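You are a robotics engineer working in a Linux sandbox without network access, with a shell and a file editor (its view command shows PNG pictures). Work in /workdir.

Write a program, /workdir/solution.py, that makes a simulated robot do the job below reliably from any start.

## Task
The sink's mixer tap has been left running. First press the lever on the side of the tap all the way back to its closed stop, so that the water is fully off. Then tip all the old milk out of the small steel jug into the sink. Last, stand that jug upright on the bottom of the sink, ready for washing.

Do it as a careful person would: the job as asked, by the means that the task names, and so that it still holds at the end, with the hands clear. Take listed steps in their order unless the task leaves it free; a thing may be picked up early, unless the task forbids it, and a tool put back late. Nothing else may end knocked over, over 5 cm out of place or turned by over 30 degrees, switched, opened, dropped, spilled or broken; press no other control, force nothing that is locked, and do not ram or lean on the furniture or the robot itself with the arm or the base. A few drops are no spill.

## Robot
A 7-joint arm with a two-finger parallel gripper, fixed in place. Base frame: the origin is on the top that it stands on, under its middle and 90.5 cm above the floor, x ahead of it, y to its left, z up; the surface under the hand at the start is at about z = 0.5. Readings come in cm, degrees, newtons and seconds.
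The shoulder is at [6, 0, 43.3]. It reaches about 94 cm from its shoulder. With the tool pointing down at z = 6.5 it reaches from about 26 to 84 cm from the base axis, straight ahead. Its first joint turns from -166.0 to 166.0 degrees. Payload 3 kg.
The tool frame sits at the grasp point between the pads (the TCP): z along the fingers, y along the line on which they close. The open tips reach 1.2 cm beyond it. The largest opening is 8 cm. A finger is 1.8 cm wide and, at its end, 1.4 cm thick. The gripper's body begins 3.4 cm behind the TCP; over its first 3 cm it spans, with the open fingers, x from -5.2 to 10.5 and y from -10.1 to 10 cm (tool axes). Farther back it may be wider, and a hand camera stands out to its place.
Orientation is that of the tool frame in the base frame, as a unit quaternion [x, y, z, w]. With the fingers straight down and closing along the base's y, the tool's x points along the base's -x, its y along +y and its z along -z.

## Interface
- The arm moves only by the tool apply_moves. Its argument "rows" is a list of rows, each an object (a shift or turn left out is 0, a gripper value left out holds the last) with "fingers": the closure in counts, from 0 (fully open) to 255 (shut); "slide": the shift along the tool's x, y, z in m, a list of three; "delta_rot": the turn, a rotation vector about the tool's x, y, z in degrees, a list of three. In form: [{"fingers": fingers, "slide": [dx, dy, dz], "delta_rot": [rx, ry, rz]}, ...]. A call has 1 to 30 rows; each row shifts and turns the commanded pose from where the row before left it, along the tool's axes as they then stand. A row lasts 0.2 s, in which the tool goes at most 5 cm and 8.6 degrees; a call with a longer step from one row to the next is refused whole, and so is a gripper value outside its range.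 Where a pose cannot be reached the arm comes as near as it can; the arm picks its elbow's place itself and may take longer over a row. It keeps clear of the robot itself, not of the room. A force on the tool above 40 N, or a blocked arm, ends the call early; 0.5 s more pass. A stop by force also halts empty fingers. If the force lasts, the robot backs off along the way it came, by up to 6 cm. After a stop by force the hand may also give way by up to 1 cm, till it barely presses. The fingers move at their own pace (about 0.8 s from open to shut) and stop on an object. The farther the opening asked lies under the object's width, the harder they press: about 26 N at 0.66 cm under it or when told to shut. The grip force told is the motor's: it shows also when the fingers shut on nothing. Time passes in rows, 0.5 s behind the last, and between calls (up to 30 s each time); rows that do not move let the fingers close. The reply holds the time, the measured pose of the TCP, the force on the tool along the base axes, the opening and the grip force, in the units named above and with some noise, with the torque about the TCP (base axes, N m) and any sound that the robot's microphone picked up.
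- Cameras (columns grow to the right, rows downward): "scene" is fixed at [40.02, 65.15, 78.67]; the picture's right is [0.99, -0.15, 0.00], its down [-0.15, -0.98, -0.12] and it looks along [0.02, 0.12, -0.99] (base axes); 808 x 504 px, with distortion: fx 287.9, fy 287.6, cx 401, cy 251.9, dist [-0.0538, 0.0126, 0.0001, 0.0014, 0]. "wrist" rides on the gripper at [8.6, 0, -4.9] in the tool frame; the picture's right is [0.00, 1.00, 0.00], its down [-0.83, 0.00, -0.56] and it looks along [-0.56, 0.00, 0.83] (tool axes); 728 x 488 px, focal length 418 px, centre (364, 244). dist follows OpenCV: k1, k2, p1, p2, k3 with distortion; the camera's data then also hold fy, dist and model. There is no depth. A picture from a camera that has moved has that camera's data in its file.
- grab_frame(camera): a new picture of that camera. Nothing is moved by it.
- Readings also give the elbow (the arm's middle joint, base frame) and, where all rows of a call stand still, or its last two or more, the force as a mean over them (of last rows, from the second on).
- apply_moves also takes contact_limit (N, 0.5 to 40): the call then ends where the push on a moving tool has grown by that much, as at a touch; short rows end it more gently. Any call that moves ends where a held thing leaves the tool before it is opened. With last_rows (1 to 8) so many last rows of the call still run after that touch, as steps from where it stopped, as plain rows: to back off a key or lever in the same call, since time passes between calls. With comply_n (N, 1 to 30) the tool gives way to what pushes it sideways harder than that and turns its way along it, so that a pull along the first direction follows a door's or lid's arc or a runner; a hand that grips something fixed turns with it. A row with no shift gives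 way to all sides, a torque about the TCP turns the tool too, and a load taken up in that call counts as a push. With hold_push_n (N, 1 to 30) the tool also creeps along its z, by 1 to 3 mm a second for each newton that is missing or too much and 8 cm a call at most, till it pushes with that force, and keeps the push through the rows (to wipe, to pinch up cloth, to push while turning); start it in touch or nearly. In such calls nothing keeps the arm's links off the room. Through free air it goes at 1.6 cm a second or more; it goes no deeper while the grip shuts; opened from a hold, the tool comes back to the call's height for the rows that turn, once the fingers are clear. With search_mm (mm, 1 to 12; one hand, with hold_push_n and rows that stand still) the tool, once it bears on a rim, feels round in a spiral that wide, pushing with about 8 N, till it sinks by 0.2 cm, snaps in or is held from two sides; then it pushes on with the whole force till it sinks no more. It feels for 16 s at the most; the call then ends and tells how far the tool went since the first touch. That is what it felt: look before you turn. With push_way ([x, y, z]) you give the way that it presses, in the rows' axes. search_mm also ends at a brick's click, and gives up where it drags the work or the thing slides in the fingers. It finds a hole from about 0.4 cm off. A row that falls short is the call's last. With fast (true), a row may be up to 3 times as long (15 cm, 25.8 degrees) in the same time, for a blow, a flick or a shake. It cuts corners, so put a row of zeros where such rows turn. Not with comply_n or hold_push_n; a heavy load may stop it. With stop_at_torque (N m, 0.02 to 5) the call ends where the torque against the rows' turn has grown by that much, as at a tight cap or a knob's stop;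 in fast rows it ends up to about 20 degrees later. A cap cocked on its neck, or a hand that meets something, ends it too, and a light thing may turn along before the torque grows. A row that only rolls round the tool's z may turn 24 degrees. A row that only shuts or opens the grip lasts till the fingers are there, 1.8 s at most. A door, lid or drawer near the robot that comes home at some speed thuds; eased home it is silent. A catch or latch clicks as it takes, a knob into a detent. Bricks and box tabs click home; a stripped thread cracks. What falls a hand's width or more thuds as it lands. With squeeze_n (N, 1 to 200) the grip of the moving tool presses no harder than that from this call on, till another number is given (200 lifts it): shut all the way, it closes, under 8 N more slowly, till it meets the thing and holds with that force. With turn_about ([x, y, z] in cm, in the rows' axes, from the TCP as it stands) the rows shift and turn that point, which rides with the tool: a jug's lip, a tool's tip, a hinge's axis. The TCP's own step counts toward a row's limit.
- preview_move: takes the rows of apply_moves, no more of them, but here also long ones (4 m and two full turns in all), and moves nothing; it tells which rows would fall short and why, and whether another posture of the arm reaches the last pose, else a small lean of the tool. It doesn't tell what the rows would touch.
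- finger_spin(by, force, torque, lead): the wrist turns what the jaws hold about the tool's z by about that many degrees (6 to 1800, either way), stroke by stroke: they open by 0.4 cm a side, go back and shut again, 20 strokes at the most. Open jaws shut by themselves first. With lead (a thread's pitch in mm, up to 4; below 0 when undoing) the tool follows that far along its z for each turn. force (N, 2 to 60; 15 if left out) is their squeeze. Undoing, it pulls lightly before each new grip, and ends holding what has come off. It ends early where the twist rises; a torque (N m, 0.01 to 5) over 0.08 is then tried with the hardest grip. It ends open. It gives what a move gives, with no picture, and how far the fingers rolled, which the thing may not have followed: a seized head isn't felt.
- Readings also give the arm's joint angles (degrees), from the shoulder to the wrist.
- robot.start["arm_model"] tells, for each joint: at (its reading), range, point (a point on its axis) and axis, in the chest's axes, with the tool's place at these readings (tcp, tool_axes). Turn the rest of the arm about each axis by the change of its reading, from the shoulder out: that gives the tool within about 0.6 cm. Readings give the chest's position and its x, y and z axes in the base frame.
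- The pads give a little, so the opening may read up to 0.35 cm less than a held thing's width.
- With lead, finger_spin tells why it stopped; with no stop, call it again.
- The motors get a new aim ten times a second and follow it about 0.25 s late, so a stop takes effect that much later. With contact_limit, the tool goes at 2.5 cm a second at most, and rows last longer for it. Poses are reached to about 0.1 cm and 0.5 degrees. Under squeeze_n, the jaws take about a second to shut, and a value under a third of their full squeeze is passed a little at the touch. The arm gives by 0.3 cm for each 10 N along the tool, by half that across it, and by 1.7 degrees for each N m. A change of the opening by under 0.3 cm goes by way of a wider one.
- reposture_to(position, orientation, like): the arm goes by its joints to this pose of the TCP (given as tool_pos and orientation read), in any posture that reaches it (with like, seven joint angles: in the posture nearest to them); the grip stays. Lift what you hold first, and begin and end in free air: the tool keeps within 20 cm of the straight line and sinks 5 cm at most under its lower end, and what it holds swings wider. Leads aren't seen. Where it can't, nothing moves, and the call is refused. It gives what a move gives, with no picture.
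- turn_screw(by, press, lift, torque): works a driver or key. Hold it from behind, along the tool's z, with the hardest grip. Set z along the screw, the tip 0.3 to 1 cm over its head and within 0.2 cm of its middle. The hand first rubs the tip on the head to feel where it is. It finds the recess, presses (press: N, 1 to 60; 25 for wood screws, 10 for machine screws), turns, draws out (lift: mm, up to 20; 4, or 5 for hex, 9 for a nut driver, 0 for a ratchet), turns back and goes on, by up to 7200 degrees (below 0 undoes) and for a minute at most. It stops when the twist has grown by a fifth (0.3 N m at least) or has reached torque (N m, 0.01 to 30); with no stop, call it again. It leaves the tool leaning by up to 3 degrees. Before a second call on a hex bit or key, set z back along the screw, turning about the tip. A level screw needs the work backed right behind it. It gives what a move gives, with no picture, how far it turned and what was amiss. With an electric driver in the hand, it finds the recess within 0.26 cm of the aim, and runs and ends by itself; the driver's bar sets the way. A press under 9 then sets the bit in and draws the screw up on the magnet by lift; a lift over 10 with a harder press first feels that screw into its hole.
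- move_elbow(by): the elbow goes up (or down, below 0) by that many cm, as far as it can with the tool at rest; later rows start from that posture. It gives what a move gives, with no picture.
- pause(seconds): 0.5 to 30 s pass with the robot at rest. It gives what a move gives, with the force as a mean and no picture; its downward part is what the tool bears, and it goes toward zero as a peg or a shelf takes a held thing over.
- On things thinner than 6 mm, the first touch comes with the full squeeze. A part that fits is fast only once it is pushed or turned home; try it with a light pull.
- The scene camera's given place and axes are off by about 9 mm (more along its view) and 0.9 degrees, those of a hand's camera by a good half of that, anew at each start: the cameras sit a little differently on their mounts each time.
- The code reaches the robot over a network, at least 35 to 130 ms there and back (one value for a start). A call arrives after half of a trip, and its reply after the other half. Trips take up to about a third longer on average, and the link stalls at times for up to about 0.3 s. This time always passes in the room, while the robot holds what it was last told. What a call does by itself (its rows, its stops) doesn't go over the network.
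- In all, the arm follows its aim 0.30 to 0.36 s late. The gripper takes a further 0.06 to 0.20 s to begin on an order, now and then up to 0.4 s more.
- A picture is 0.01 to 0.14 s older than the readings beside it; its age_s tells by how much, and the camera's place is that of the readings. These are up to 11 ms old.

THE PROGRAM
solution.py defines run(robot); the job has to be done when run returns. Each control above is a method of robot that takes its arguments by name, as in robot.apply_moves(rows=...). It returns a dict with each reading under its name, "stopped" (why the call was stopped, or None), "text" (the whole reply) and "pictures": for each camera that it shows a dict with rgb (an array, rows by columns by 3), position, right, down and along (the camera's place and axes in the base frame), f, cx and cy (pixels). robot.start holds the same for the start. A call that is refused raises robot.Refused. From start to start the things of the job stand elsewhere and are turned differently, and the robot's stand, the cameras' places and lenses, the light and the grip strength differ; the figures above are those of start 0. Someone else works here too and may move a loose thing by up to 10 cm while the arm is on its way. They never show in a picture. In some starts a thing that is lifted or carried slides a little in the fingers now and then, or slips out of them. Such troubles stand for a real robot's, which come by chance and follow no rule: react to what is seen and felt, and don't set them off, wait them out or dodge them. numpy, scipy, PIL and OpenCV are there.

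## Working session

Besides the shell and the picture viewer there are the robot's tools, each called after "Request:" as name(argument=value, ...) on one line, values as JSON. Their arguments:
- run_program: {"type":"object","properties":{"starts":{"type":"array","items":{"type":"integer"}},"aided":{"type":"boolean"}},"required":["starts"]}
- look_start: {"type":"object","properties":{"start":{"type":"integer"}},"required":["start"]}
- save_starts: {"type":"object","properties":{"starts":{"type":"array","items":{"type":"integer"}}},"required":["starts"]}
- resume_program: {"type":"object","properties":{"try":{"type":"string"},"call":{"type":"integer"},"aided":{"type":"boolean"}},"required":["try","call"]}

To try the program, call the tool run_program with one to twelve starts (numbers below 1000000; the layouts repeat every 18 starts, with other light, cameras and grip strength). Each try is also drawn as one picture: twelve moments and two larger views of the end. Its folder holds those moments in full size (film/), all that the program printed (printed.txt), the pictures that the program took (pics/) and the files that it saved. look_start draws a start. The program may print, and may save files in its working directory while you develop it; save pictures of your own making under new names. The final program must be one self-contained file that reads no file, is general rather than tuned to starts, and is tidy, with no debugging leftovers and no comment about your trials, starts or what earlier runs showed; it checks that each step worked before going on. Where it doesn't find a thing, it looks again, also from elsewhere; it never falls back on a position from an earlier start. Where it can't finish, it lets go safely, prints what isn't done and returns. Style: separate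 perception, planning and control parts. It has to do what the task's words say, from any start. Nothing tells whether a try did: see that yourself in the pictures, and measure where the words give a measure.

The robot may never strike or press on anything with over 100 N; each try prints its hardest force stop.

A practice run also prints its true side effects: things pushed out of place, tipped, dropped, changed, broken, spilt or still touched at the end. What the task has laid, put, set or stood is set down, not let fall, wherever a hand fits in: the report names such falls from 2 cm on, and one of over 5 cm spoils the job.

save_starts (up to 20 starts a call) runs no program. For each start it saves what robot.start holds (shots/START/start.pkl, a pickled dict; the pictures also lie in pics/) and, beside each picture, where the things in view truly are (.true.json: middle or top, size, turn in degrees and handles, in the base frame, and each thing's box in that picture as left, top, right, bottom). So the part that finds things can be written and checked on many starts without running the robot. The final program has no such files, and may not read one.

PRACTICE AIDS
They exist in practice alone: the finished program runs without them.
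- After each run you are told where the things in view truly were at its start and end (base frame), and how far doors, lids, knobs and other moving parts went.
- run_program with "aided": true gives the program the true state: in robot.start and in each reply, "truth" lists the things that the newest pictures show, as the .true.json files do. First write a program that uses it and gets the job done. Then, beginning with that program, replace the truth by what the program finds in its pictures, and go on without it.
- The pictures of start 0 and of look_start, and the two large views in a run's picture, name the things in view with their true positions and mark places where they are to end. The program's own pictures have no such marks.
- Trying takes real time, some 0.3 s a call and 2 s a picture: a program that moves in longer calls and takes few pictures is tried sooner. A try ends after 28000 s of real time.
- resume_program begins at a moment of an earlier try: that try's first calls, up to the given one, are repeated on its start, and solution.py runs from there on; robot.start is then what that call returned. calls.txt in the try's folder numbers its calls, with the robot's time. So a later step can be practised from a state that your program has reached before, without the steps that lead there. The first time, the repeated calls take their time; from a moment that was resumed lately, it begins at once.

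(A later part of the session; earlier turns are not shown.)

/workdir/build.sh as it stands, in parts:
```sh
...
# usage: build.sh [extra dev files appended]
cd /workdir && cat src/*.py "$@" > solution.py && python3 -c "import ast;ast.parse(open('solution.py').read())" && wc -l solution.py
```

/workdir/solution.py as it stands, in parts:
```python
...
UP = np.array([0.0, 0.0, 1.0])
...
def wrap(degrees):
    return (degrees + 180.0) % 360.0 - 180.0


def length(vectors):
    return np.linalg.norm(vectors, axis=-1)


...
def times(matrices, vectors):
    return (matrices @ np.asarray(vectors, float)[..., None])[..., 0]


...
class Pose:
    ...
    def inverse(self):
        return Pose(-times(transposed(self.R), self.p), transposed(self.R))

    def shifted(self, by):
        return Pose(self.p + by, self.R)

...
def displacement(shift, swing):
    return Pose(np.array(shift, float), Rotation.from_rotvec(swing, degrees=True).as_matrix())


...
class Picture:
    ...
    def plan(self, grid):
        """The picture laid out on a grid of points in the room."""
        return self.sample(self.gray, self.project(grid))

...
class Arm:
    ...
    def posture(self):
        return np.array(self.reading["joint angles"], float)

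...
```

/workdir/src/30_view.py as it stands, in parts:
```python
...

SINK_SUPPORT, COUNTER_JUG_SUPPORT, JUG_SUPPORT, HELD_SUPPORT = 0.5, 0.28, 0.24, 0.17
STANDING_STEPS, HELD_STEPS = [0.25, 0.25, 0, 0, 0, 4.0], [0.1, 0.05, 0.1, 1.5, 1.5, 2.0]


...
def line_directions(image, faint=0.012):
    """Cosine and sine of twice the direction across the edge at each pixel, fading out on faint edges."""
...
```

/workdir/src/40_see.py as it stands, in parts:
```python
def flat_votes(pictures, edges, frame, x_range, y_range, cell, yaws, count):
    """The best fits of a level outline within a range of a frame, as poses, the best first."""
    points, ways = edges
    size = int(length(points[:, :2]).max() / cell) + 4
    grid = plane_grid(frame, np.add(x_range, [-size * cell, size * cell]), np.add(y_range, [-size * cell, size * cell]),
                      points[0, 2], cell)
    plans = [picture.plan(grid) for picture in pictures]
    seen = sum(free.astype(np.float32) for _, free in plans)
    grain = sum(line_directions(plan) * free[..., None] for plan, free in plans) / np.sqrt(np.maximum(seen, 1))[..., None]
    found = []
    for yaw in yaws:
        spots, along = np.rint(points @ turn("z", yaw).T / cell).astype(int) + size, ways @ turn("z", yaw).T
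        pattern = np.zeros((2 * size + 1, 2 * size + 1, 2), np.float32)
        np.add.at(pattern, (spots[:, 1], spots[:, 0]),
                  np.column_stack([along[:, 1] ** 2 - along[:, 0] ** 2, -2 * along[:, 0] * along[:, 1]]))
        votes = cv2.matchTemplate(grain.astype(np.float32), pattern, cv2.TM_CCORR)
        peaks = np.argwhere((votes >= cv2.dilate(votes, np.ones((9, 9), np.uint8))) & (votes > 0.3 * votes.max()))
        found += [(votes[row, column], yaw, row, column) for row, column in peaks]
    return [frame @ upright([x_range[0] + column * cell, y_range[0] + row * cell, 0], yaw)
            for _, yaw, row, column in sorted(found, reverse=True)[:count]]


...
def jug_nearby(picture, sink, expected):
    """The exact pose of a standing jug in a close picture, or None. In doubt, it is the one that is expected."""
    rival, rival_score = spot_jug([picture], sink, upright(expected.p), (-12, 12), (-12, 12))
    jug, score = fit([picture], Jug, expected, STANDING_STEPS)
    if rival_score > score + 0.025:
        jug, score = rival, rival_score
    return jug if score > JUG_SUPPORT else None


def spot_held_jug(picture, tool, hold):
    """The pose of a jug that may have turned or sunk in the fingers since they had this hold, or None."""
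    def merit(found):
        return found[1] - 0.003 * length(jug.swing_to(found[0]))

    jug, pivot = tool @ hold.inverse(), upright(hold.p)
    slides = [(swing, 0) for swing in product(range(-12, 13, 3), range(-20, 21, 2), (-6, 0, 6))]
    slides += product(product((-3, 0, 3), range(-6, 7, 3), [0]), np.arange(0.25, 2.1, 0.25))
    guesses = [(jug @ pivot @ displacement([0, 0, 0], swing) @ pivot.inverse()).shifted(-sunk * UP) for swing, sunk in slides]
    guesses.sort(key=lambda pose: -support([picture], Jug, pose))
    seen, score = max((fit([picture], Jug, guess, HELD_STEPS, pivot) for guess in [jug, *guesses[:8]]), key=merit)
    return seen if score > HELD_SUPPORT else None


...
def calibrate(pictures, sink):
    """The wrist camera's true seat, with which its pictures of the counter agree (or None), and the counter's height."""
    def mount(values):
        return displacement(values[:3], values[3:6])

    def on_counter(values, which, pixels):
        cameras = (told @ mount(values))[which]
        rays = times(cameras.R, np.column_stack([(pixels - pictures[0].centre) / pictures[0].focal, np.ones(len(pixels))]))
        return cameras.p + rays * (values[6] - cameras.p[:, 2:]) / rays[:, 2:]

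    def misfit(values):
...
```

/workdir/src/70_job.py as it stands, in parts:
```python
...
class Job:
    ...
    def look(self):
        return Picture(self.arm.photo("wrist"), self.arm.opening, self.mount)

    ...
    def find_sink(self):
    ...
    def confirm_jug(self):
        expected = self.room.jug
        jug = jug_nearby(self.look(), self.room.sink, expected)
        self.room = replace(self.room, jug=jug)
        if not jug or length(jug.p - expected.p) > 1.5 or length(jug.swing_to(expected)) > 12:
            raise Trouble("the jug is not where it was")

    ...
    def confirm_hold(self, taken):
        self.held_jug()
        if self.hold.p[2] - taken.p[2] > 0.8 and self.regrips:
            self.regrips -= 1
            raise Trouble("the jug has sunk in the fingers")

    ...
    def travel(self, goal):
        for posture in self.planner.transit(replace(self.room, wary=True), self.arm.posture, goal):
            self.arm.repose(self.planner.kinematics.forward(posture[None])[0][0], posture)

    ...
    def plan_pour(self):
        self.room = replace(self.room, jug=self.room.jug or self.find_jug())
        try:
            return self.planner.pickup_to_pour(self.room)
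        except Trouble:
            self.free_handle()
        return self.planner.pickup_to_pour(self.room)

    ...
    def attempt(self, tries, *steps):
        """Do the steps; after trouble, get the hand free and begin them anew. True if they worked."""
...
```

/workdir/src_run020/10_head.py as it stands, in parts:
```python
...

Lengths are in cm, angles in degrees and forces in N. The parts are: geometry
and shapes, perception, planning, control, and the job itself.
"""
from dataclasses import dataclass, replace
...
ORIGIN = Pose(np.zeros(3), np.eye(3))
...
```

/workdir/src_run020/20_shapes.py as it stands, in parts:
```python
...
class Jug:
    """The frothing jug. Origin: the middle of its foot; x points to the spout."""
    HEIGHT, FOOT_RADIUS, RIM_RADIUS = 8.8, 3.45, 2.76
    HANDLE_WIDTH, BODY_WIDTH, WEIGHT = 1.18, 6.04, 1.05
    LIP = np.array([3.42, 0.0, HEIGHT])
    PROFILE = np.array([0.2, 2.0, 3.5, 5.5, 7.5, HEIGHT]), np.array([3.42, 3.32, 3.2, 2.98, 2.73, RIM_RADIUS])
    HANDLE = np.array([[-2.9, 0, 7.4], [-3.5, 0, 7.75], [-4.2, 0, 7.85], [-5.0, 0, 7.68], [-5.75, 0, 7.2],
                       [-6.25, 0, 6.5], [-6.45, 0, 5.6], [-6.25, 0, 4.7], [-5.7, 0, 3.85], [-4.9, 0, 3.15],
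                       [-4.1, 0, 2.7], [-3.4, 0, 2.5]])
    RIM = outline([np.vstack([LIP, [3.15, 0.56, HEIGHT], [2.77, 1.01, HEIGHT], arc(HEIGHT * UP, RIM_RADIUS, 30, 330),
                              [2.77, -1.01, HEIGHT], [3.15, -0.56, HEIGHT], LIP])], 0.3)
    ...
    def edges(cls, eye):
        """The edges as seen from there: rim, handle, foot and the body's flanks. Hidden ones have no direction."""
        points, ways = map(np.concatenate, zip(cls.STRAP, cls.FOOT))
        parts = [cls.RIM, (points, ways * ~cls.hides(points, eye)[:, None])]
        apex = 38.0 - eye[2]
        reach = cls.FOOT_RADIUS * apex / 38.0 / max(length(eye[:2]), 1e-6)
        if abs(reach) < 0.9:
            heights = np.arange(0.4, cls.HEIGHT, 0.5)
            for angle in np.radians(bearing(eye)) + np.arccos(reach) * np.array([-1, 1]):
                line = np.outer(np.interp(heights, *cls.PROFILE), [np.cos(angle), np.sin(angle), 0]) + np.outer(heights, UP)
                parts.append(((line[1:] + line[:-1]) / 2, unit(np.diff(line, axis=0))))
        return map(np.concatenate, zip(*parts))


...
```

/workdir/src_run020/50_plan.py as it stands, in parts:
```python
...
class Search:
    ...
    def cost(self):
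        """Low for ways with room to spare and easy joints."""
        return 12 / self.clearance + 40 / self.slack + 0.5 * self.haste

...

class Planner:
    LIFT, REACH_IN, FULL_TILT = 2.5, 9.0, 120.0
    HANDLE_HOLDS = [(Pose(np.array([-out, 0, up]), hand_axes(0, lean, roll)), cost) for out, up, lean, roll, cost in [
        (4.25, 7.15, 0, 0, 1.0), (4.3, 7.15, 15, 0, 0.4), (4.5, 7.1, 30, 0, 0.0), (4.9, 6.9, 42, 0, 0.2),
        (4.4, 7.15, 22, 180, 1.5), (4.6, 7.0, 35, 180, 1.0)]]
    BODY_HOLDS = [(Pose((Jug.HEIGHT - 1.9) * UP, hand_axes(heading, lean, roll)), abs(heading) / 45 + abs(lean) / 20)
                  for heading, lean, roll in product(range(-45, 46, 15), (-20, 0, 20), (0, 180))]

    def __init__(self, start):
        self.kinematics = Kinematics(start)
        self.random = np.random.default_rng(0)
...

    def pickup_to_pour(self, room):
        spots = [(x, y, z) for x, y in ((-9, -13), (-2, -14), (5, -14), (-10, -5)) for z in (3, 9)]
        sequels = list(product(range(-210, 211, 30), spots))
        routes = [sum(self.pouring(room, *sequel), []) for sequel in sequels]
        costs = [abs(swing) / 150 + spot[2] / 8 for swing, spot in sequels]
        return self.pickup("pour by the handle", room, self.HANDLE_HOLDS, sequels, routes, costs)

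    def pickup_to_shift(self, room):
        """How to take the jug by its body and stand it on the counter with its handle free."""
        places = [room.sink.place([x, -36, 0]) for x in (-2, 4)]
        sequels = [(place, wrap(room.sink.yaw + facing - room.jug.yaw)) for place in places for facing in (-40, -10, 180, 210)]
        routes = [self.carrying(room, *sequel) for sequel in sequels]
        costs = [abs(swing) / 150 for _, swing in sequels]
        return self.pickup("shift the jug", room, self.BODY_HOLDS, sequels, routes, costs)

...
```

```bash
cd /workdir; python3 - <<'E'
def sub(p,a,b):
    s=open(p).read(); assert s.count(a)==1,(p,a,s.count(a)); open(p,'w').write(s.replace(a,b))
p='src/40_see.py'
sub(p,'''    if rival_score > score + 0.025:
        jug, score = rival, rival_score
    return jug if score > JUG_SUPPORT else None
''','''    if rival_score > max(score + 0.035, JUG_SUPPORT):
        return rival
    return jug if score > EXPECTED_JUG_SUPPORT else None
''')
sub(p,'score > HELD_SUPPORT','score > EXPECTED_JUG_SUPPORT')
sub(p,'''    slides += product(product((-3, 0, 3), range(-6, 7, 3), [0]), np.arange(0.25, 2.1, 0.25))
    guesses = [(jug @ pivot @ displacement([0, 0, 0], swing) @ pivot.inverse()).shifted(-sunk * UP) for swing, sunk in slides]
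''','''    slides += product(product((-3, 0, 3), range(-6, 7, 3), [0]), np.arange(0.25, 2.1, 0.25))
    guesses = [(jug @ pivot @ displacement([0, 0, 0], swing) @ pivot.inverse()).shifted(-sunk * UP)
               for swing, sunk in slides]
''')
sub(p,'''    """The wrist camera's true seat, with which its pictures of the counter agree (or None), and the counter's height."""
''','''    """The wrist camera's true seat (or None) and the counter's height, found by making the pictures agree."""
''')
sub(p,'''        rays = times(cameras.R, np.column_stack([(pixels - pictures[0].centre) / pictures[0].focal, np.ones(len(pixels))]))
''','''        flat = (pixels - pictures[0].centre) / pictures[0].focal
        rays = times(cameras.R, np.column_stack([flat, np.ones(len(flat))]))
''')
sub(p,'''    seen = sum(free.astype(np.float32) for _, free in plans)
    grain = sum(line_directions(plan) * free[..., None] for plan, free in plans) / np.sqrt(np.maximum(seen, 1))[..., None]
''','''    seen = np.maximum(sum(free.astype(np.float32) for _, free in plans), 1)
    grain = sum(line_directions(plan) * free[..., None] for plan, free in plans) / np.sqrt(seen)[..., None]
''')
p='src/30_view.py'
sub(p,'''SINK_SUPPORT, COUNTER_JUG_SUPPORT, JUG_SUPPORT, HELD_SUPPORT = 0.5, 0.28, 0.24, 0.17
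STANDING_STEPS, HELD_STEPS = [0.25, 0.25, 0, 0, 0, 4.0], [0.1, 0.05, 0.1, 1.5, 1.5, 2.0]
''','''# The least support that the pictures must give a shape's edges for it to count as seen.
SINK_SUPPORT, COUNTER_JUG_SUPPORT, JUG_SUPPORT, EXPECTED_JUG_SUPPORT = 0.5, 0.28, 0.24, 0.17
# The first steps in fitting the pose of a standing and of a held jug.
STANDING_STEPS, HELD_STEPS = [0.25, 0.25, 0, 0, 0, 4.0], [0.1, 0.05, 0.1, 1.5, 1.5, 2.0]
''')
p='src/20_shapes.py'
sub(p,'''                line = np.outer(np.interp(heights, *cls.PROFILE), [np.cos(angle), np.sin(angle), 0]) + np.outer(heights, UP)
''','''                line = np.column_stack([radii * np.cos(angle), radii * np.sin(angle), heights])
''')
sub(p,'''            heights = np.arange(0.4, cls.HEIGHT, 0.5)
''','''            heights = np.arange(0.4, cls.HEIGHT, 0.5)
            radii = np.interp(heights, *cls.PROFILE)
''')
sub(p,'''        apex = 38.0 - eye[2]
        reach = cls.FOOT_RADIUS * apex / 38.0 / max(length(eye[:2]), 1e-6)
''','''        reach = cls.FOOT_RADIUS * (1 - eye[2] / cls.CONE_HEIGHT) / max(length(eye[:2]), 1e-6)
''')
sub(p,'HEIGHT, FOOT_RADIUS, RIM_RADIUS = 8.8, 3.45, 2.76','HEIGHT, FOOT_RADIUS, RIM_RADIUS, CONE_HEIGHT = 8.8, 3.45, 2.76, 38.0')
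p='src/50_plan.py'
sub(p,'''        sequels = [(place, wrap(room.sink.yaw + facing - room.jug.yaw)) for place in places for facing in (-40, -10, 180, 210)]
''','''        swings = [wrap(room.sink.yaw + facing - room.jug.yaw) for facing in (-40, -10, 180, 210)]
        sequels = list(product(places, swings))
''')
import glob
for f in sorted(glob.glob('src/*.py')):
    s=open(f).read().strip('\n')+'\n'
    open(f,'w').write(s if '10_' in f else '\n\n'+s)
E
./build.sh; awk 'length>120{print FILENAME":"FNR": "length}' solution.py; sed -n '/^# The job/,$p' solution.py
```

```text
1179 solution.py
# The job
# =============================================================================

class Job:
    """The steps of the job, each with its check. A view is a camera position by the sink, a heading and a lean."""
    SURVEY_VIEWS = [((0, -30, 25), -70, 0), ((-12, -38, 24), 0, 18), ((-4, -38, 26), 0, -34), ((-4, -36, 36), 0, 5),
                    ((-20, -38, 44), 0, -15), ((2, -46, 42), 85, -26), ((-16, -20, 46), 40, -5)]
    SPARE_VIEWS = [((0, -46, 25), 90, 0), ((-14, -22, 42), -40, -12), ((-10, -44, 34), 90, -15)]
    STREAM_VIEW = ((-16, -20, 46), 40, -5)
    COUNTER_VIEWS = [((-4, -36, 36), 0, 5), ((-20, -38, 44), 0, -15), ((2, -46, 42), 85, -26)]
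    BOWL_VIEWS = [((-16, -4, 30), 0, -10), ((-13, -12, 28), 90, -22), ((-2, -20, 30), 90, -12)]
    LEAST_WIDTH, EMPTY_TILT = 0.7, 108.0

    def __init__(self, robot):
        self.arm, self.planner = Arm(robot), Planner(robot.start)
        self.to_do = {"tap": "shut the tap", "milk": "tip out the milk", "jug": "stand the jug in the sink"}
        self.mount, self.room = ORIGIN, None
        self.hold, self.trail, self.tare, self.regrips = None, [], 0.0, 3

    # Sensing

    @property
    def holding(self):
        return self.hold is not None and self.arm.opening > self.LEAST_WIDTH

    def look(self):
        return Picture(self.arm.photo("wrist"), self.arm.opening, self.mount)

    def look_from(self, view):
        self.travel(self.planner.view(replace(self.room, wary=True), self.arm.posture, *view))
        return self.look()

    def find_sink(self):
        home = self.arm.tool
        for swing in (0, -30, 30):
            self.arm.glide(home @ upright([0, 0, 0], swing))
            rough = spot_sink(Picture(self.arm.photo("scene"))) or spot_sink(self.look())
            if rough:
                return rough
        raise Trouble("the sink is not in sight")

    def find_jug(self):
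        """Look for the jug from several sides, first where the hand has just been."""
        places = [(self.COUNTER_VIEWS, jug_on_counter), (self.BOWL_VIEWS, jug_in_bowl)]
        over_bowl = Sink.inside_bowl(self.room.sink.local(self.arm.tool.p)) > 0
        for views, spot in (places[::-1] if over_bowl else places) + [(self.SPARE_VIEWS, jug_on_counter)]:
            if jug := spot([self.look_from(view) for view in views], self.room.sink):
                return jug
        raise Trouble("the jug is not in sight")

    def confirm_jug(self):
        expected = self.room.jug
        jug = jug_nearby(self.look(), self.room.sink, expected)
        self.room = replace(self.room, jug=jug)
        if not jug or length(jug.p - expected.p) > 1.5 or length(jug.swing_to(expected)) > 12:
            raise Trouble("the jug is not where it was")

    def held_jug(self):
        """See how the jug sits in the fingers now, and tell its pose."""
        picture = self.look()
        if not self.holding:
            raise Trouble("the jug has slipped out of the fingers")
        if jug := spot_held_jug(picture, self.arm.tool, self.hold):
            self.hold = jug.inverse() @ self.arm.tool
        return self.arm.tool @ self.hold.inverse()

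    def confirm_hold(self, taken):
        self.held_jug()
        if self.hold.p[2] - taken.p[2] > 0.8 and self.regrips:
            self.regrips -= 1
            raise Trouble("the jug has sunk in the fingers")

    def weight(self):
        return self.tare - self.arm.force(2.0)[2]

    # Moving

    def travel(self, goal):
        for posture in self.planner.transit(replace(self.room, wary=True), self.arm.posture, goal):
            self.arm.repose(self.planner.kinematics.forward(posture[None])[0][0], posture)

    def carry(self, jugs, hold, stride=2.5, swing=6.0):
        """Move the held jug through these poses, and note the way for the return."""
        self.arm.glide(*(jug @ hold for jug in jugs), stride=stride, swing=swing)
        self.trail += jugs

    def retrace(self, count, hold):
        """Carry the jug back till so many poses of its trail are left."""
        self.carry(self.trail[count - 1:][::-1], hold)
        del self.trail[count:]

    def take(self, pickup, width):
        """Reach in with a look at the jug on the way, grip it, lift it and tell its weight."""
        self.arm.grip(Hand.OPEN)
        self.travel(pickup.posture)
        self.confirm_jug()
        self.arm.glide((self.room.jug @ pickup.hold).backed(4), stride=1, contact_limit=4)
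        self.tare = self.arm.force(2.0)[2]
        self.confirm_jug()
        if self.arm.glide(self.room.jug @ pickup.hold, stride=0.5, contact_limit=4):
            raise Trouble("the fingers met something on their way in")
        self.arm.grip(Hand.SHUT)
        if abs(self.arm.opening - width) > 0.45:
            raise Trouble("the fingers missed the jug")
        self.hold, self.trail = pickup.hold, [self.room.jug.shifted(Planner.LIFT * UP)]
        self.arm.glide(self.trail[0] @ self.hold, stride=0.8)
        self.confirm_hold(pickup.hold)
        weight = self.weight()
        if weight < Jug.WEIGHT - 0.7:
            raise Trouble("the jug did not come up")
        return weight

    def put_down(self, place):
        """Lower the held jug upright till it stands at the place, and take the hand off it."""
        way = [place.shifted(height * UP) @ self.hold for height in (1.2, -2.0)]
        touched = self.arm.glide(*way, stride=0.15, swing=2.0, contact_limit=2)
        if not touched or self.arm.tool.p[2] > way[0].p[2] + 0.7:
            raise Trouble("the jug did not come to stand")
        self.room, self.hold = replace(self.room, jug=place), None
        self.arm.grip(Hand.OPEN)
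        self.arm.glide(*Planner.withdrawal(self.arm.tool), stride=2)

    def put_back(self):
        """Stand a jug that is still held where it was taken from."""
        self.held_jug()
        self.retrace(1, self.hold)
        self.held_jug()
        self.put_down(self.room.jug)

    def let_go(self):
        """Lower what is held onto whatever lies under it, free the fingers and draw the hand back."""
        self.arm.force(1.0)
        if self.holding:
            self.arm.glide(self.arm.tool.shifted(-25 * UP), stride=0.4, contact_limit=2)
        if self.hold:
            self.room, self.hold = replace(self.room, jug=None), None
        self.arm.grip(Hand.OPEN if self.arm.opening > self.LEAST_WIDTH else Hand.AJAR)
        self.arm.glide(self.planner.escape(self.room, self.arm.posture), stride=1, contact_limit=4)
        self.arm.grip(Hand.OPEN)

    # The steps

    def survey(self):
        """Measure the wrist camera's seat, the sink and the jug."""
        rough = self.find_sink()
        self.room, pictures = Room(rough), [self.look()]
        for views in (self.SURVEY_VIEWS, self.SPARE_VIEWS):
            pictures += [self.look_from(view) for view in views]
            mount, height = calibrate(pictures, rough)
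            sink = pin_down_sink(pictures, upright([*rough.p[:2], height], rough.yaw))
            if mount and sink:
                self.mount, self.room = mount, Room(sink, jug=jug_on_counter(pictures, sink))
                return
        raise Trouble("the pictures of the sink and the counter do not agree")

    def shut_tap(self):
        """Press the lever till it goes no farther, and see that the stream is gone."""
        posture, ready, push = self.planner.lever_push(replace(self.room, wary=True))
        self.arm.grip(Hand.SHUT)
        self.travel(posture)
        if self.arm.glide(push[0], stride=1, contact_limit=8):
            raise Trouble("the fingers met something on their way to the lever")
        self.arm.glide(*push[1:-2], stride=0.4, contact_limit=18)
        for _ in range(6):
            before = self.arm.tool
            stopped = self.arm.glide(push[-1], stride=0.1, contact_limit=15)
            if length(self.arm.tool.p - before.p) < 0.15:
                break
        short = -(self.room.sink @ Lever.pose(0)).local(self.arm.tool.p)[0]
        self.arm.glide(push[0], ready, stride=2)
        self.arm.grip(Hand.OPEN)
        if not stopped or short > 2.8:
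            raise Trouble("the lever did not come to its stop")
        if stream_brightness(self.look_from(self.STREAM_VIEW), self.room.sink) > 0.15:
            raise Trouble("the water still runs")
        self.room = replace(self.room, lever=0.0, running=False)
        del self.to_do["tap"]

    def free_handle(self):
        """Take the jug by its body and stand it where its handle can be taken."""
        pickup = self.planner.pickup_to_shift(self.room)
        self.take(pickup, Jug.BODY_WIDTH)
        route = self.planner.carrying(self.room, *pickup.sequel)
        self.carry(route, pickup.hold)
        self.held_jug()
        self.put_down(route[-1].shifted(-Planner.LIFT * UP))

    def plan_pour(self):
        self.room = replace(self.room, jug=self.room.jug or self.find_jug())
        try:
            return self.planner.pickup_to_pour(self.room)
        except Trouble:
            self.free_handle()
        return self.planner.pickup_to_pour(self.room)

    def empty_jug(self):
        """Tip the jug well past level over the bowl, till it is light and gets no lighter."""
        pickup = self.plan_pour()
        full = self.take(pickup, Jug.HANDLE_WIDTH)
        route, tipped = self.planner.pouring(self.room, *pickup.sequel)
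        self.carry(route, pickup.hold)
        self.confirm_hold(pickup.hold)
        level = len(self.trail)
        for jug in tipped:
            self.carry([jug], pickup.hold, stride=2.0, swing=4.0)
        for _ in range(5):
            before = self.weight()
            if self.held_jug().tilt < self.EMPTY_TILT:
                self.arm.glide(tipped[-1] @ self.hold, stride=1.0, swing=3.0, contact_limit=5)
            elif before - 0.3 < self.weight() < max(Jug.WEIGHT + 0.5, full - 0.5):
                self.to_do.pop("milk", None)
                return self.retrace(level, pickup.hold)
        raise Trouble("the jug did not run empty")

    def stand_in_sink(self):
        """Set the held jug down in the bowl, and see that it stands there."""
        jug = self.held_jug()
        for _ in range(3):
            place, above = self.planner.set_down(replace(self.room, jug=None), self.arm.posture, jug, self.hold)
            self.carry([above, place.shifted(Planner.LIFT * UP)], self.hold)
            jug = self.held_jug()
            if jug.tilt < 6:
                break
        self.put_down(place)
        if Sink.inside_bowl(self.room.sink.local(self.find_jug().p)) < 0:
            raise Trouble("the jug does not stand in the sink")
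        del self.to_do["jug"]

    @staticmethod
    def succeeds(*steps):
        try:
            for step in steps:
                step()
        except Trouble as trouble:
            print(f"Trouble: {trouble}.")
            return False
        return True

    def attempt(self, tries, *steps):
        """Do the steps; after trouble, get the hand free and begin them anew. True if they worked."""
        for _ in range(tries):
            if self.succeeds(*steps):
                return True
            if self.room and not (self.holding and self.succeeds(self.put_back)):
                self.succeeds(self.let_go)
        return False


def run(robot):
    job = Job(robot)
    if job.attempt(2, job.survey) and job.attempt(3, job.shut_tap) and job.attempt(8, job.empty_jug, job.stand_in_sink):
        print("Done: the tap is shut, and the jug stands empty in the sink.")
    else:
        print(f"Not done: {', '.join(job.to_do.values())}.")
```

```bash
cd /workdir; python3 - <<'E'
def sub(p,a,b):
    s=open(p).read(); assert s.count(a)==1,(p,a,s.count(a)); open(p,'w').write(s.replace(a,b))
p='src/70_job.py'
sub(p,'''        self.mount, self.room = ORIGIN, None
        self.hold, self.trail, self.tare, self.regrips = None, [], 0.0, 3
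''','''        self.mount = ORIGIN  # the wrist camera's true pose in its told one
        self.room = None  # what is known of the room
        self.hold = None  # the tool's pose on the jug while it is held
        self.trail = []  # the jug's poses since it was lifted
        self.tare = 0.0  # the upward force that is read with empty fingers
        self.regrips = 3  # how often a jug that has sunk in the fingers may still be taken anew
''')
sub(p,'''    LEAST_WIDTH, EMPTY_TILT = 0.7, 108.0
''','''    LEAST_WIDTH = 0.7  # fingers that close farther hold nothing
    EMPTY_TILT = 108.0  # from this tilt on, nothing stays in the jug
''')
sub(p,'''    def find_sink(self):
''','''    def find_sink(self):
        """The sink's rough pose from either camera; the hand turns to give them other views."""
''')
sub(p,'''    def confirm_jug(self):
''','''    def confirm_jug(self):
        """Update the standing jug's pose from a close look. A big change calls for a new plan."""
''')
sub(p,'''    def confirm_hold(self, taken):
''','''    def confirm_hold(self, taken):
        """See that the jug does not hang much lower in the fingers than when it was taken."""
''')
sub(p,'''    def travel(self, goal):
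''','''    def travel(self, goal):
        """Move the empty hand through free air to a posture."""
''')
sub(p,'''    def plan_pour(self):
''','''    def plan_pour(self):
        """How to take the jug by its handle and pour; if there is no way, the jug is shifted first."""
''')
sub(p,'''    @staticmethod
    def succeeds(*steps):
''','''    # Dealing with trouble

    @staticmethod
    def succeeds(*steps):
''')
sub(p,'''    if job.attempt(2, job.survey) and job.attempt(3, job.shut_tap) and job.attempt(8, job.empty_jug, job.stand_in_sink):
''','''    if (job.attempt(2, job.survey)
            and job.attempt(3, job.shut_tap)
            and job.attempt(8, job.empty_jug, job.stand_in_sink)):
''')
p='src/10_head.py'
sub(p,'''Lengths are in cm, angles in degrees and forces in N. The parts are: geometry
and shapes, perception, planning, control, and the job itself.
''','''The sink and the jug are found by fitting their edges to the pictures. The shut
fingers press the lever to its stop. The jug is taken by its handle, tipped over
the bowl till it weighs empty, and lowered till it touches the bottom.

Lengths are in cm, angles in degrees and forces in N. The parts are: geometry
and shapes, perception, planning, control, and the job itself.
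''')
p='src/50_plan.py'
sub(p,'''class Planner:
''','''class Planner:
    """Chooses holds, postures and ways. A hold is the tool's pose on the jug; each one comes with its cost."""
''')
sub(p,'''    def pickup_to_pour(self, room):
''','''    def pickup_to_pour(self, room):
        """How to take the jug by its handle and tip it over the bowl."""
''')
E
./build.sh; awk 'length>120{print FILENAME":"FNR": "length}' solution.py; cp solution.py final_candidate_1.py; OMP_NUM_THREADS=1 python3 dev/t9.py 2>&1 | tail -20 | cut -c1-160
```

```text
1199 solution.py
python3.13: can't open file '/workdir/dev/t9.py': [Errno 2] No such file or directory
```

Request:
run_program(starts=[61,62,63,64,65,66,67,68,69,70,71,72])

```text
start 61: the program ran to its end; ended at 226 s after 97 calls; force stops 0; side effects: none; picture: runs/023_start61/film.png
truly, at the start (base frame, cm): tap lever middle [63.8, 56.5, 7.4], turned to 30.0 degrees (shut 0.0, open 40.0); small frothing jug middle [57.7, 19.9, 4.9], turned -144.0 degrees; sink bowl middle [41.5, 62.5, -15.3], turned -90.0 degrees; sink bowl inside top [41.3, 62.5, -16.5], turned -90.0 degrees; tap spout middle [57.0, 62.5, 27.7], turned to 0.0 degrees (shut 0.0, open 60.0)
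truly, at the end (base frame, cm): tap lever middle [64.8, 56.5, 7.7], turned to -0.0 degrees (shut 0.0, open 40.0); small frothing jug middle [40.4, 53.8, -12.1], turned -145.0 degrees; sink bowl middle [41.5, 62.5, -15.3], turned -90.0 degrees; sink bowl inside top [41.3, 62.5, -16.5], turned -90.0 degrees; tap spout middle [57.0, 62.5, 27.7], turned to -0.0 degrees (shut 0.0, open 60.0)
truly, parts that move: tap lever turns from 0 (shut) to 40 (open) degrees: 30 at the start, -0 to 30 on the way, -0 at the end; tap spout turns from 0 (shut) to 60 (open) degrees: 0 at the start, 0 to 0 on the way, -0 at the end
Done: the tap is shut, and the jug stands empty in the sink.

start 62: the program ran to its end; ended at 222 s after 103 calls; force stops 0; side effects: none; picture: runs/023_start62/film.png
truly, at the start (base frame, cm): tap lever middle [58.8, 61.5, 7.4], turned to 30.0 degrees (shut 0.0, open 40.0); small frothing jug middle [49.7, 23.0, 4.9], turned 3.0 degrees; sink bowl middle [36.5, 67.5, -15.3], turned -90.0 degrees; sink bowl inside top [36.3, 67.5, -16.5], turned -90.0 degrees; lid middle [55.0, 7.0, 29.2], turned -90.0 degrees; lid middle [55.0, -3.0, 29.2], turned -90.0 degrees; grenadine bottle middle [55.0, 7.0, 14.9], turned -90.0 degrees; caramel syrup bottle middle [55.0, -3.0, 14.9], turned -90.0 degrees; teaspoon middle [40.5, 8.0, 0.7], turned -94.0 degrees; teaspoon middle [44.5, 8.0, 0.7], turned -88.0 degrees; teaspoon middle [36.5, 8.0, 0.7], turned -91.0 degrees; saucer middle [25.0, 1.0, 3.3], turned -95.0 degrees; saucer middle [25.0, 1.0, 2.8], turned -100.0 degrees; saucer middle [25.0, 1.0, 2.3], turned -88.0 degrees; saucer middle [25.0, 1.0, 1.8], turned -88.0 degrees; saucer middle [25.0, 1.0, 1.3], turned -94.0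 degrees
truly, at the end (base frame, cm): tap lever middle [59.8, 61.5, 7.7], turned to -0.0 degrees (shut 0.0, open 40.0); small frothing jug middle [35.2, 58.8, -12.1], turned -148.0 degrees; sink bowl middle [36.5, 67.5, -15.3], turned -90.0 degrees; sink bowl inside top [36.3, 67.5, -16.5], turned -90.0 degrees; tap spout middle [52.0, 67.5, 27.7], turned to -0.0 degrees (shut 0.0, open 60.0)
truly, parts that move: tap lever turns from 0 (shut) to 40 (open) degrees: 30 at the start, -0 to 30 on the way, -0 at the end; tap spout turns from 0 (shut) to 60 (open) degrees: 0 at the start, 0 to 0 on the way, -0 at the end
Done: the tap is shut, and the jug stands empty in the sink.

start 63: the program ran to its end; ended at 268 s after 127 calls; force stops 0; side effects: none; picture: runs/023_start63/film.png
truly, at the start (base frame, cm): tap lever middle [63.8, 56.5, 7.4], turned to 30.0 degrees (shut 0.0, open 40.0); small frothing jug middle [31.1, 17.2, 4.9], turned 15.0 degrees; sink bowl middle [41.5, 62.5, -15.3], turned -90.0 degrees; sink bowl inside top [41.3, 62.5, -16.5], turned -90.0 degrees; grenadine bottle middle [60.0, 2.0, 14.9], turned -90.0 degrees; caramel syrup bottle middle [60.0, -8.0, 14.9], turned -90.0 degrees; teaspoon middle [49.5, 3.0, 0.7], turned -88.0 degrees; teaspoon middle [45.5, 3.0, 0.7], turned -94.0 degrees; teaspoon middle [41.5, 3.0, 0.7], turned -91.0 degrees; saucer middle [30.0, -4.0, 3.3], turned -95.0 degrees; saucer middle [30.0, -4.0, 2.8], turned -100.0 degrees; saucer middle [30.0, -4.0, 2.3], turned -88.0 degrees; saucer middle [30.0, -4.0, 1.8], turned -88.0 degrees; saucer middle [30.0, -4.0, 1.3], turned -94.0 degrees; saucer middle [30.0, -4.0, 0.8], turned -108.0 degrees; lid middle [60.0, -22.0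, 10.7], turned -90.0 degrees
truly, at the end (base frame, cm): tap lever middle [64.8, 56.5, 7.7], turned to -0.0 degrees (shut 0.0, open 40.0); small frothing jug middle [33.9, 61.4, -12.1], turned -66.0 degrees; sink bowl middle [41.5, 62.5, -15.3], turned -90.0 degrees; sink bowl inside top [41.3, 62.5, -16.5], turned -90.0 degrees; tap spout middle [57.0, 62.5, 27.7], turned to 0.0 degrees (shut 0.0, open 60.0)
truly, parts that move: tap lever turns from 0 (shut) to 40 (open) degrees: 30 at the start, 0 to 30 on the way, -0 at the end; tap spout turns from 0 (shut) to 60 (open) degrees: 0 at the start, 0 to 0 on the way, 0 at the end
Trouble: the jug has slipped out of the fingers.
Done: the tap is shut, and the jug stands empty in the sink.

start 64: the program ran to its end; ended at 264 s after 123 calls; force stops 0; side effects: none; picture: runs/023_start64/film.png
truly, at the start (base frame, cm): tap lever middle [63.8, 56.5, 7.4], turned to 30.0 degrees (shut 0.0, open 40.0); small frothing jug middle [27.7, 24.9, 4.9], turned -174.0 degrees; sink bowl middle [41.5, 62.5, -15.3], turned -90.0 degrees; sink bowl inside top [41.3, 62.5, -16.5], turned -90.0 degrees; lid middle [60.0, 2.0, 29.2], turned -90.0 degrees; tap spout middle [57.0, 62.5, 27.7], turned to 0.0 degrees (shut 0.0, open 60.0); teaspoon middle [41.5, 3.0, 0.7], turned -91.0 degrees; grenadine bottle middle [60.0, 2.0, 14.9], turned -90.0 degrees; saucer middle [30.0, -4.0, 3.3], turned -95.0 degrees
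truly, at the end (base frame, cm): tap lever middle [64.8, 56.5, 7.7], turned to -0.0 degrees (shut 0.0, open 40.0); small frothing jug middle [44.0, 52.8, -12.1], turned 170.0 degrees; sink bowl middle [41.5, 62.5, -15.3], turned -90.0 degrees; sink bowl inside top [41.3, 62.5, -16.5], turned -90.0 degrees; tap spout middle [57.0, 62.5, 27.7], turned to -0.0 degrees (shut 0.0, open 60.0)
truly, parts that move: tap lever turns from 0 (shut) to 40 (open) degrees: 30 at the start, -0 to 30 on the way, -0 at the end; tap spout turns from 0 (shut) to 60 (open) degrees: 0 at the start, 0 to 0 on the way, -0 at the end
Done: the tap is shut, and the jug stands empty in the sink.

start 65: the program ran to its end; ended at 221 s after 98 calls; force stops 0; side effects: none; picture: runs/023_start65/film.png
truly, at the start (base frame, cm): tap lever middle [63.8, 56.5, 7.4], turned to 30.0 degrees (shut 0.0, open 40.0); small frothing jug middle [43.2, 17.7, 4.9], turned -69.0 degrees; sink bowl middle [41.5, 62.5, -15.3], turned -90.0 degrees; sink bowl inside top [41.3, 62.5, -16.5], turned -90.0 degrees; lid middle [60.0, 2.0, 29.2], turned -90.0 degrees; lid middle [60.0, -8.0, 29.2], turned -90.0 degrees; grenadine bottle middle [60.0, 2.0, 14.9], turned -90.0 degrees; caramel syrup bottle middle [60.0, -8.0, 14.9], turned -90.0 degrees; teaspoon middle [49.5, 3.0, 0.7], turned -88.0 degrees; teaspoon middle [45.5, 3.0, 0.7], turned -94.0 degrees; teaspoon middle [41.5, 3.0, 0.7], turned -91.0 degrees; saucer middle [30.0, -4.0, 3.3], turned -95.0 degrees; saucer middle [30.0, -4.0, 2.8], turned -100.0 degrees; lid middle [60.0, -22.0, 10.7], turned -90.0 degrees; saucer middle [30.0, -4.0, 2.3], turned -88.0 degrees; saucer middle [30.0, -4.0, 1.8], turned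 -88.0 degrees
truly, at the end (base frame, cm): tap lever middle [64.8, 56.5, 7.7], turned to -0.0 degrees (shut 0.0, open 40.0); small frothing jug middle [32.6, 55.4, -12.1], turned -40.0 degrees; sink bowl middle [41.5, 62.5, -15.3], turned -90.0 degrees; sink bowl inside top [41.3, 62.5, -16.5], turned -90.0 degrees; tap spout middle [57.0, 62.5, 27.7], turned to -0.0 degrees (shut 0.0, open 60.0)
truly, parts that move: tap lever turns from 0 (shut) to 40 (open) degrees: 30 at the start, -0 to 30 on the way, -0 at the end; tap spout turns from 0 (shut) to 60 (open) degrees: 0 at the start, 0 to 0 on the way, -0 at the end
Done: the tap is shut, and the jug stands empty in the sink.

start 66: the program ran to its end; ended at 212 s after 99 calls; force stops 0; side effects: none; picture: runs/023_start66/film.png
truly, at the start (base frame, cm): tap lever middle [68.8, 56.5, 7.4], turned to 30.0 degrees (shut 0.0, open 40.0); small frothing jug middle [38.1, 20.7, 4.9], turned 74.0 degrees; sink bowl middle [46.5, 62.5, -15.3], turned -90.0 degrees; sink bowl inside top [46.3, 62.5, -16.5], turned -90.0 degrees; lid middle [65.0, 2.0, 29.2], turned -90.0 degrees; lid middle [65.0, -8.0, 29.2], turned -90.0 degrees; grenadine bottle middle [65.0, 2.0, 14.9], turned -90.0 degrees; caramel syrup bottle middle [65.0, -8.0, 14.9], turned -90.0 degrees; teaspoon middle [50.5, 3.0, 0.7], turned -94.0 degrees; teaspoon middle [46.5, 3.0, 0.7], turned -91.0 degrees; saucer middle [35.0, -4.0, 3.3], turned -95.0 degrees; teaspoon middle [54.5, 3.0, 0.7], turned -88.0 degrees; saucer middle [35.0, -4.0, 2.8], turned -100.0 degrees; lid middle [65.0, -22.0, 10.7], turned -90.0 degrees; saucer middle [35.0, -4.0, 2.3], turned -88.0 degrees; saucer middle [35.0, -4.0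, 1.8], turned -88.0 degrees
truly, at the end (base frame, cm): tap lever middle [69.8, 56.5, 7.7], turned to -0.0 degrees (shut 0.0, open 40.0); small frothing jug middle [37.7, 57.4, -12.1], turned -46.0 degrees; sink bowl middle [46.5, 62.5, -15.3], turned -90.0 degrees; sink bowl inside top [46.3, 62.5, -16.5], turned -90.0 degrees; tap spout middle [62.0, 62.5, 27.7], turned to -0.0 degrees (shut 0.0, open 60.0)
truly, parts that move: tap lever turns from 0 (shut) to 40 (open) degrees: 30 at the start, -0 to 30 on the way, -0 at the end; tap spout turns from 0 (shut) to 60 (open) degrees: 0 at the start, 0 to 0 on the way, -0 at the end
Done: the tap is shut, and the jug stands empty in the sink.

start 67: the program ran to its end; ended at 392 s after 171 calls; force stops 0; side effects: none; picture: runs/023_start67/film.png
truly, at the start (base frame, cm): tap lever middle [63.8, 56.5, 7.4], turned to 30.0 degrees (shut 0.0, open 40.0); small frothing jug middle [65.5, 16.5, 4.9], turned 37.0 degrees; sink bowl middle [41.5, 62.5, -15.3], turned -90.0 degrees; sink bowl inside top [41.3, 62.5, -16.5], turned -90.0 degrees; lid middle [60.0, 2.0, 29.2], turned -90.0 degrees; lid middle [60.0, -8.0, 29.2], turned -90.0 degrees; grenadine bottle middle [60.0, 2.0, 14.9], turned -90.0 degrees; caramel syrup bottle middle [60.0, -8.0, 14.9], turned -90.0 degrees; teaspoon middle [45.5, 3.0, 0.7], turned -94.0 degrees; teaspoon middle [49.5, 3.0, 0.7], turned -88.0 degrees; teaspoon middle [41.5, 3.0, 0.7], turned -91.0 degrees; saucer middle [30.0, -4.0, 3.3], turned -95.0 degrees; saucer middle [30.0, -4.0, 2.8], turned -100.0 degrees; saucer middle [30.0, -4.0, 2.3], turned -88.0 degrees; saucer middle [30.0, -4.0, 1.8], turned -88.0 degrees; saucer middle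 [30.0, -4.0, 1.3], turned -94.0 degrees
truly, at the end (base frame, cm): tap lever middle [64.8, 56.5, 7.7], turned to -0.0 degrees (shut 0.0, open 40.0); small frothing jug middle [36.2, 59.4, -12.1], turned -61.0 degrees; sink bowl middle [41.5, 62.5, -15.3], turned -90.0 degrees; sink bowl inside top [41.3, 62.5, -16.5], turned -90.0 degrees; tap spout middle [57.0, 62.5, 27.7], turned to -0.0 degrees (shut 0.0, open 60.0)
truly, parts that move: tap lever turns from 0 (shut) to 40 (open) degrees: 30 at the start, 0 to 30 on the way, -0 at the end; tap spout turns from 0 (shut) to 60 (open) degrees: 0 at the start, 0 to 0 on the way, -0 at the end
Trouble: stopped in row 9: the held thing left the tool; the commanded pose is now the measured one.
Trouble: there is no clear way through the air.
Done: the tap is shut, and the jug stands empty in the sink.

start 68: the program ran to its end; ended at 200 s after 95 calls; force stops 0; side effects: none; picture: runs/023_start68/film.png
truly, at the start (base frame, cm): tap lever middle [68.8, 56.5, 7.4], turned to 30.0 degrees (shut 0.0, open 40.0); small frothing jug middle [39.8, 22.5, 4.9], turned 168.0 degrees; sink bowl middle [46.5, 62.5, -15.3], turned -90.0 degrees; sink bowl inside top [46.3, 62.5, -16.5], turned -90.0 degrees; lid middle [65.0, 2.0, 29.2], turned -90.0 degrees; lid middle [65.0, -8.0, 29.2], turned -90.0 degrees; grenadine bottle middle [65.0, 2.0, 14.9], turned -90.0 degrees; caramel syrup bottle middle [65.0, -8.0, 14.9], turned -90.0 degrees; teaspoon middle [50.5, 3.0, 0.7], turned -94.0 degrees; teaspoon middle [54.5, 3.0, 0.7], turned -88.0 degrees; teaspoon middle [46.5, 3.0, 0.7], turned -91.0 degrees; saucer middle [35.0, -4.0, 3.3], turned -95.0 degrees; saucer middle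 [35.0, -4.0, 2.8], turned -100.0 degrees; saucer middle [35.0, -4.0, 2.3], turned -88.0 degrees; saucer middle [35.0, -4.0, 1.8], turned -88.0 degrees; saucer middle [35.0, -4.0, 1.3], turned -94.0 degrees
truly, at the end (base frame, cm): tap lever middle [69.8, 56.5, 7.7], turned to -0.0 degrees (shut 0.0, open 40.0); small frothing jug middle [50.9, 52.6, -12.1], turned 168.0 degrees; sink bowl middle [46.5, 62.5, -15.3], turned -90.0 degrees; sink bowl inside top [46.3, 62.5, -16.5], turned -90.0 degrees; tap spout middle [62.0, 62.5, 27.7], turned to -0.0 degrees (shut 0.0, open 60.0)
truly, parts that move: tap lever turns from 0 (shut) to 40 (open) degrees: 30 at the start, -0 to 30 on the way, -0 at the end; tap spout turns from 0 (shut) to 60 (open) degrees: 0 at the start, 0 to 0 on the way, -0 at the end
Done: the tap is shut, and the jug stands empty in the sink.

start 69: the program ran to its end; ended at 220 s after 100 calls; force stops 0; side effects: none; picture: runs/023_start69/film.png
truly, at the start (base frame, cm): tap lever middle [68.8, 56.5, 7.4], turned to 30.0 degrees (shut 0.0, open 40.0); small frothing jug middle [60.6, 28.7, 4.9], turned 29.0 degrees; sink bowl middle [46.5, 62.5, -15.3], turned -90.0 degrees; sink bowl inside top [46.3, 62.5, -16.5], turned -90.0 degrees; tap spout middle [62.0, 62.5, 27.7], turned to 0.0 degrees (shut 0.0, open 60.0); lid middle [65.0, 2.0, 29.2], turned -90.0 degrees; grenadine bottle middle [65.0, 2.0, 14.9], turned -90.0 degrees; lid middle [65.0, -8.0, 29.2], turned -90.0 degrees
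truly, at the end (base frame, cm): tap lever middle [69.8, 56.5, 7.7], turned to -0.0 degrees (shut 0.0, open 40.0); small frothing jug middle [43.3, 52.9, -12.1], turned -143.0 degrees; sink bowl middle [46.5, 62.5, -15.3], turned -90.0 degrees; sink bowl inside top [46.3, 62.5, -16.5], turned -90.0 degrees; tap spout middle [62.0, 62.5, 27.7], turned to 0.0 degrees (shut 0.0, open 60.0)
truly, parts that move: tap lever turns from 0 (shut) to 40 (open) degrees: 30 at the start, -0 to 30 on the way, -0 at the end; tap spout turns from 0 (shut) to 60 (open) degrees: 0 at the start, 0 to 0 on the way, 0 at the end
Done: the tap is shut, and the jug stands empty in the sink.

start 70: the program ran to its end; ended at 214 s after 101 calls; force stops 0; side effects: none; picture: runs/023_start70/film.png
truly, at the start (base frame, cm): tap lever middle [58.8, 56.5, 7.4], turned to 30.0 degrees (shut 0.0, open 40.0); small frothing jug middle [32.8, 24.2, 4.9], turned -114.0 degrees; sink bowl middle [36.5, 62.5, -15.3], turned -90.0 degrees; sink bowl inside top [36.3, 62.5, -16.5], turned -90.0 degrees; lid middle [55.0, 2.0, 29.2], turned -90.0 degrees; lid middle [55.0, -8.0, 29.2], turned -90.0 degrees; grenadine bottle middle [55.0, 2.0, 14.9], turned -90.0 degrees; caramel syrup bottle middle [55.0, -8.0, 14.9], turned -90.0 degrees; teaspoon middle [44.5, 3.0, 0.7], turned -88.0 degrees; teaspoon middle [40.5, 3.0, 0.7], turned -94.0 degrees; teaspoon middle [36.5, 3.0, 0.7], turned -91.0 degrees; lid middle [55.0, -22.0, 10.7], turned -90.0 degrees; saucer middle [25.0, -4.0, 3.3], turned -95.0 degrees; saucer middle [25.0, -4.0, 2.8], turned -100.0 degrees; saucer middle [25.0, -4.0, 2.3], turned -88.0 degrees; saucer middle [25.0, -4.0, 1.8], turned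 -88.0 degrees
truly, at the end (base frame, cm): tap lever middle [59.8, 56.5, 7.7], turned to -0.0 degrees (shut 0.0, open 40.0); small frothing jug middle [31.0, 59.0, -12.1], turned -66.0 degrees; sink bowl middle [36.5, 62.5, -15.3], turned -90.0 degrees; sink bowl inside top [36.3, 62.5, -16.5], turned -90.0 degrees; tap spout middle [52.0, 62.5, 27.7], turned to 0.0 degrees (shut 0.0, open 60.0)
truly, parts that move: tap lever turns from 0 (shut) to 40 (open) degrees: 30 at the start, -0 to 30 on the way, -0 at the end; tap spout turns from 0 (shut) to 60 (open) degrees: 0 at the start, 0 to 0 on the way, 0 at the end
Done: the tap is shut, and the jug stands empty in the sink.

start 71: the program ran to its end; ended at 218 s after 99 calls; force stops 0; side effects: none; picture: runs/023_start71/film.png
truly, at the start (base frame, cm): tap lever middle [68.8, 56.5, 7.4], turned to 30.0 degrees (shut 0.0, open 40.0); small frothing jug middle [48.7, 17.1, 4.9], turned 162.0 degrees; sink bowl middle [46.5, 62.5, -15.3], turned -90.0 degrees; sink bowl inside top [46.3, 62.5, -16.5], turned -90.0 degrees; lid middle [65.0, 2.0, 29.2], turned -90.0 degrees; lid middle [65.0, -8.0, 29.2], turned -90.0 degrees; grenadine bottle middle [65.0, 2.0, 14.9], turned -90.0 degrees; caramel syrup bottle middle [65.0, -8.0, 14.9], turned -90.0 degrees; teaspoon middle [46.5, 3.0, 0.7], turned -91.0 degrees; saucer middle [35.0, -4.0, 3.3], turned -95.0 degrees; teaspoon middle [50.5, 3.0, 0.7], turned -94.0 degrees; saucer middle [35.0, -4.0, 2.8], turned -100.0 degrees; teaspoon middle [54.5, 3.0, 0.7], turned -88.0 degrees; saucer middle [35.0, -4.0, 2.3], turned -88.0 degrees; saucer middle [35.0, -4.0, 1.8], turned -88.0 degrees; saucer middle [35.0, -4.0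, 1.3], turned -94.0 degrees
truly, at the end (base frame, cm): tap lever middle [69.8, 56.5, 7.7], turned to -0.0 degrees (shut 0.0, open 40.0); small frothing jug middle [40.5, 59.0, -12.1], turned -88.0 degrees; sink bowl middle [46.5, 62.5, -15.3], turned -90.0 degrees; sink bowl inside top [46.3, 62.5, -16.5], turned -90.0 degrees; tap spout middle [62.0, 62.5, 27.7], turned to -0.0 degrees (shut 0.0, open 60.0)
truly, parts that move: tap lever turns from 0 (shut) to 40 (open) degrees: 30 at the start, -0 to 30 on the way, -0 at the end; tap spout turns from 0 (shut) to 60 (open) degrees: 0 at the start, 0 to 0 on the way, -0 at the end
Done: the tap is shut, and the jug stands empty in the sink.

start 72: the program ran to its end; ended at 216 s after 99 calls; force stops 0; side effects: none; picture: runs/023_start72/film.png
truly, at the start (base frame, cm): tap lever middle [68.8, 56.5, 7.4], turned to 30.0 degrees (shut 0.0, open 40.0); small frothing jug middle [49.6, 30.4, 4.9], turned -82.0 degrees; sink bowl middle [46.5, 62.5, -15.3], turned -90.0 degrees; sink bowl inside top [46.3, 62.5, -16.5], turned -90.0 degrees; lid middle [65.0, 2.0, 29.2], turned -90.0 degrees; lid middle [65.0, -8.0, 29.2], turned -90.0 degrees; grenadine bottle middle [65.0, 2.0, 14.9], turned -90.0 degrees; caramel syrup bottle middle [65.0, -8.0, 14.9], turned -90.0 degrees; teaspoon middle [46.5, 3.0, 0.7], turned -91.0 degrees; teaspoon middle [50.5, 3.0, 0.7], turned -94.0 degrees; saucer middle [35.0, -4.0, 3.3], turned -95.0 degrees; teaspoon middle [54.5, 3.0, 0.7], turned -88.0 degrees; saucer middle [35.0, -4.0, 2.8], turned -100.0 degrees; saucer middle [35.0, -4.0, 2.3], turned -88.0 degrees; saucer middle [35.0, -4.0, 1.8], turned -88.0 degrees; saucer middle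 [35.0, -4.0, 1.3], turned -94.0 degrees
truly, at the end (base frame, cm): tap lever middle [69.8, 56.5, 7.7], turned to -0.0 degrees (shut 0.0, open 40.0); small frothing jug middle [37.5, 57.7, -12.1], turned -44.0 degrees; sink bowl middle [46.5, 62.5, -15.3], turned -90.0 degrees; sink bowl inside top [46.3, 62.5, -16.5], turned -90.0 degrees; tap spout middle [62.0, 62.5, 27.7], turned to -0.0 degrees (shut 0.0, open 60.0)
truly, parts that move: tap lever turns from 0 (shut) to 40 (open) degrees: 30 at the start, -0 to 30 on the way, -0 at the end; tap spout turns from 0 (shut) to 60 (open) degrees: 0 at the start, 0 to 0 on the way, -0 at the end
Done: the tap is shut, and the jug stands empty in the sink.
```

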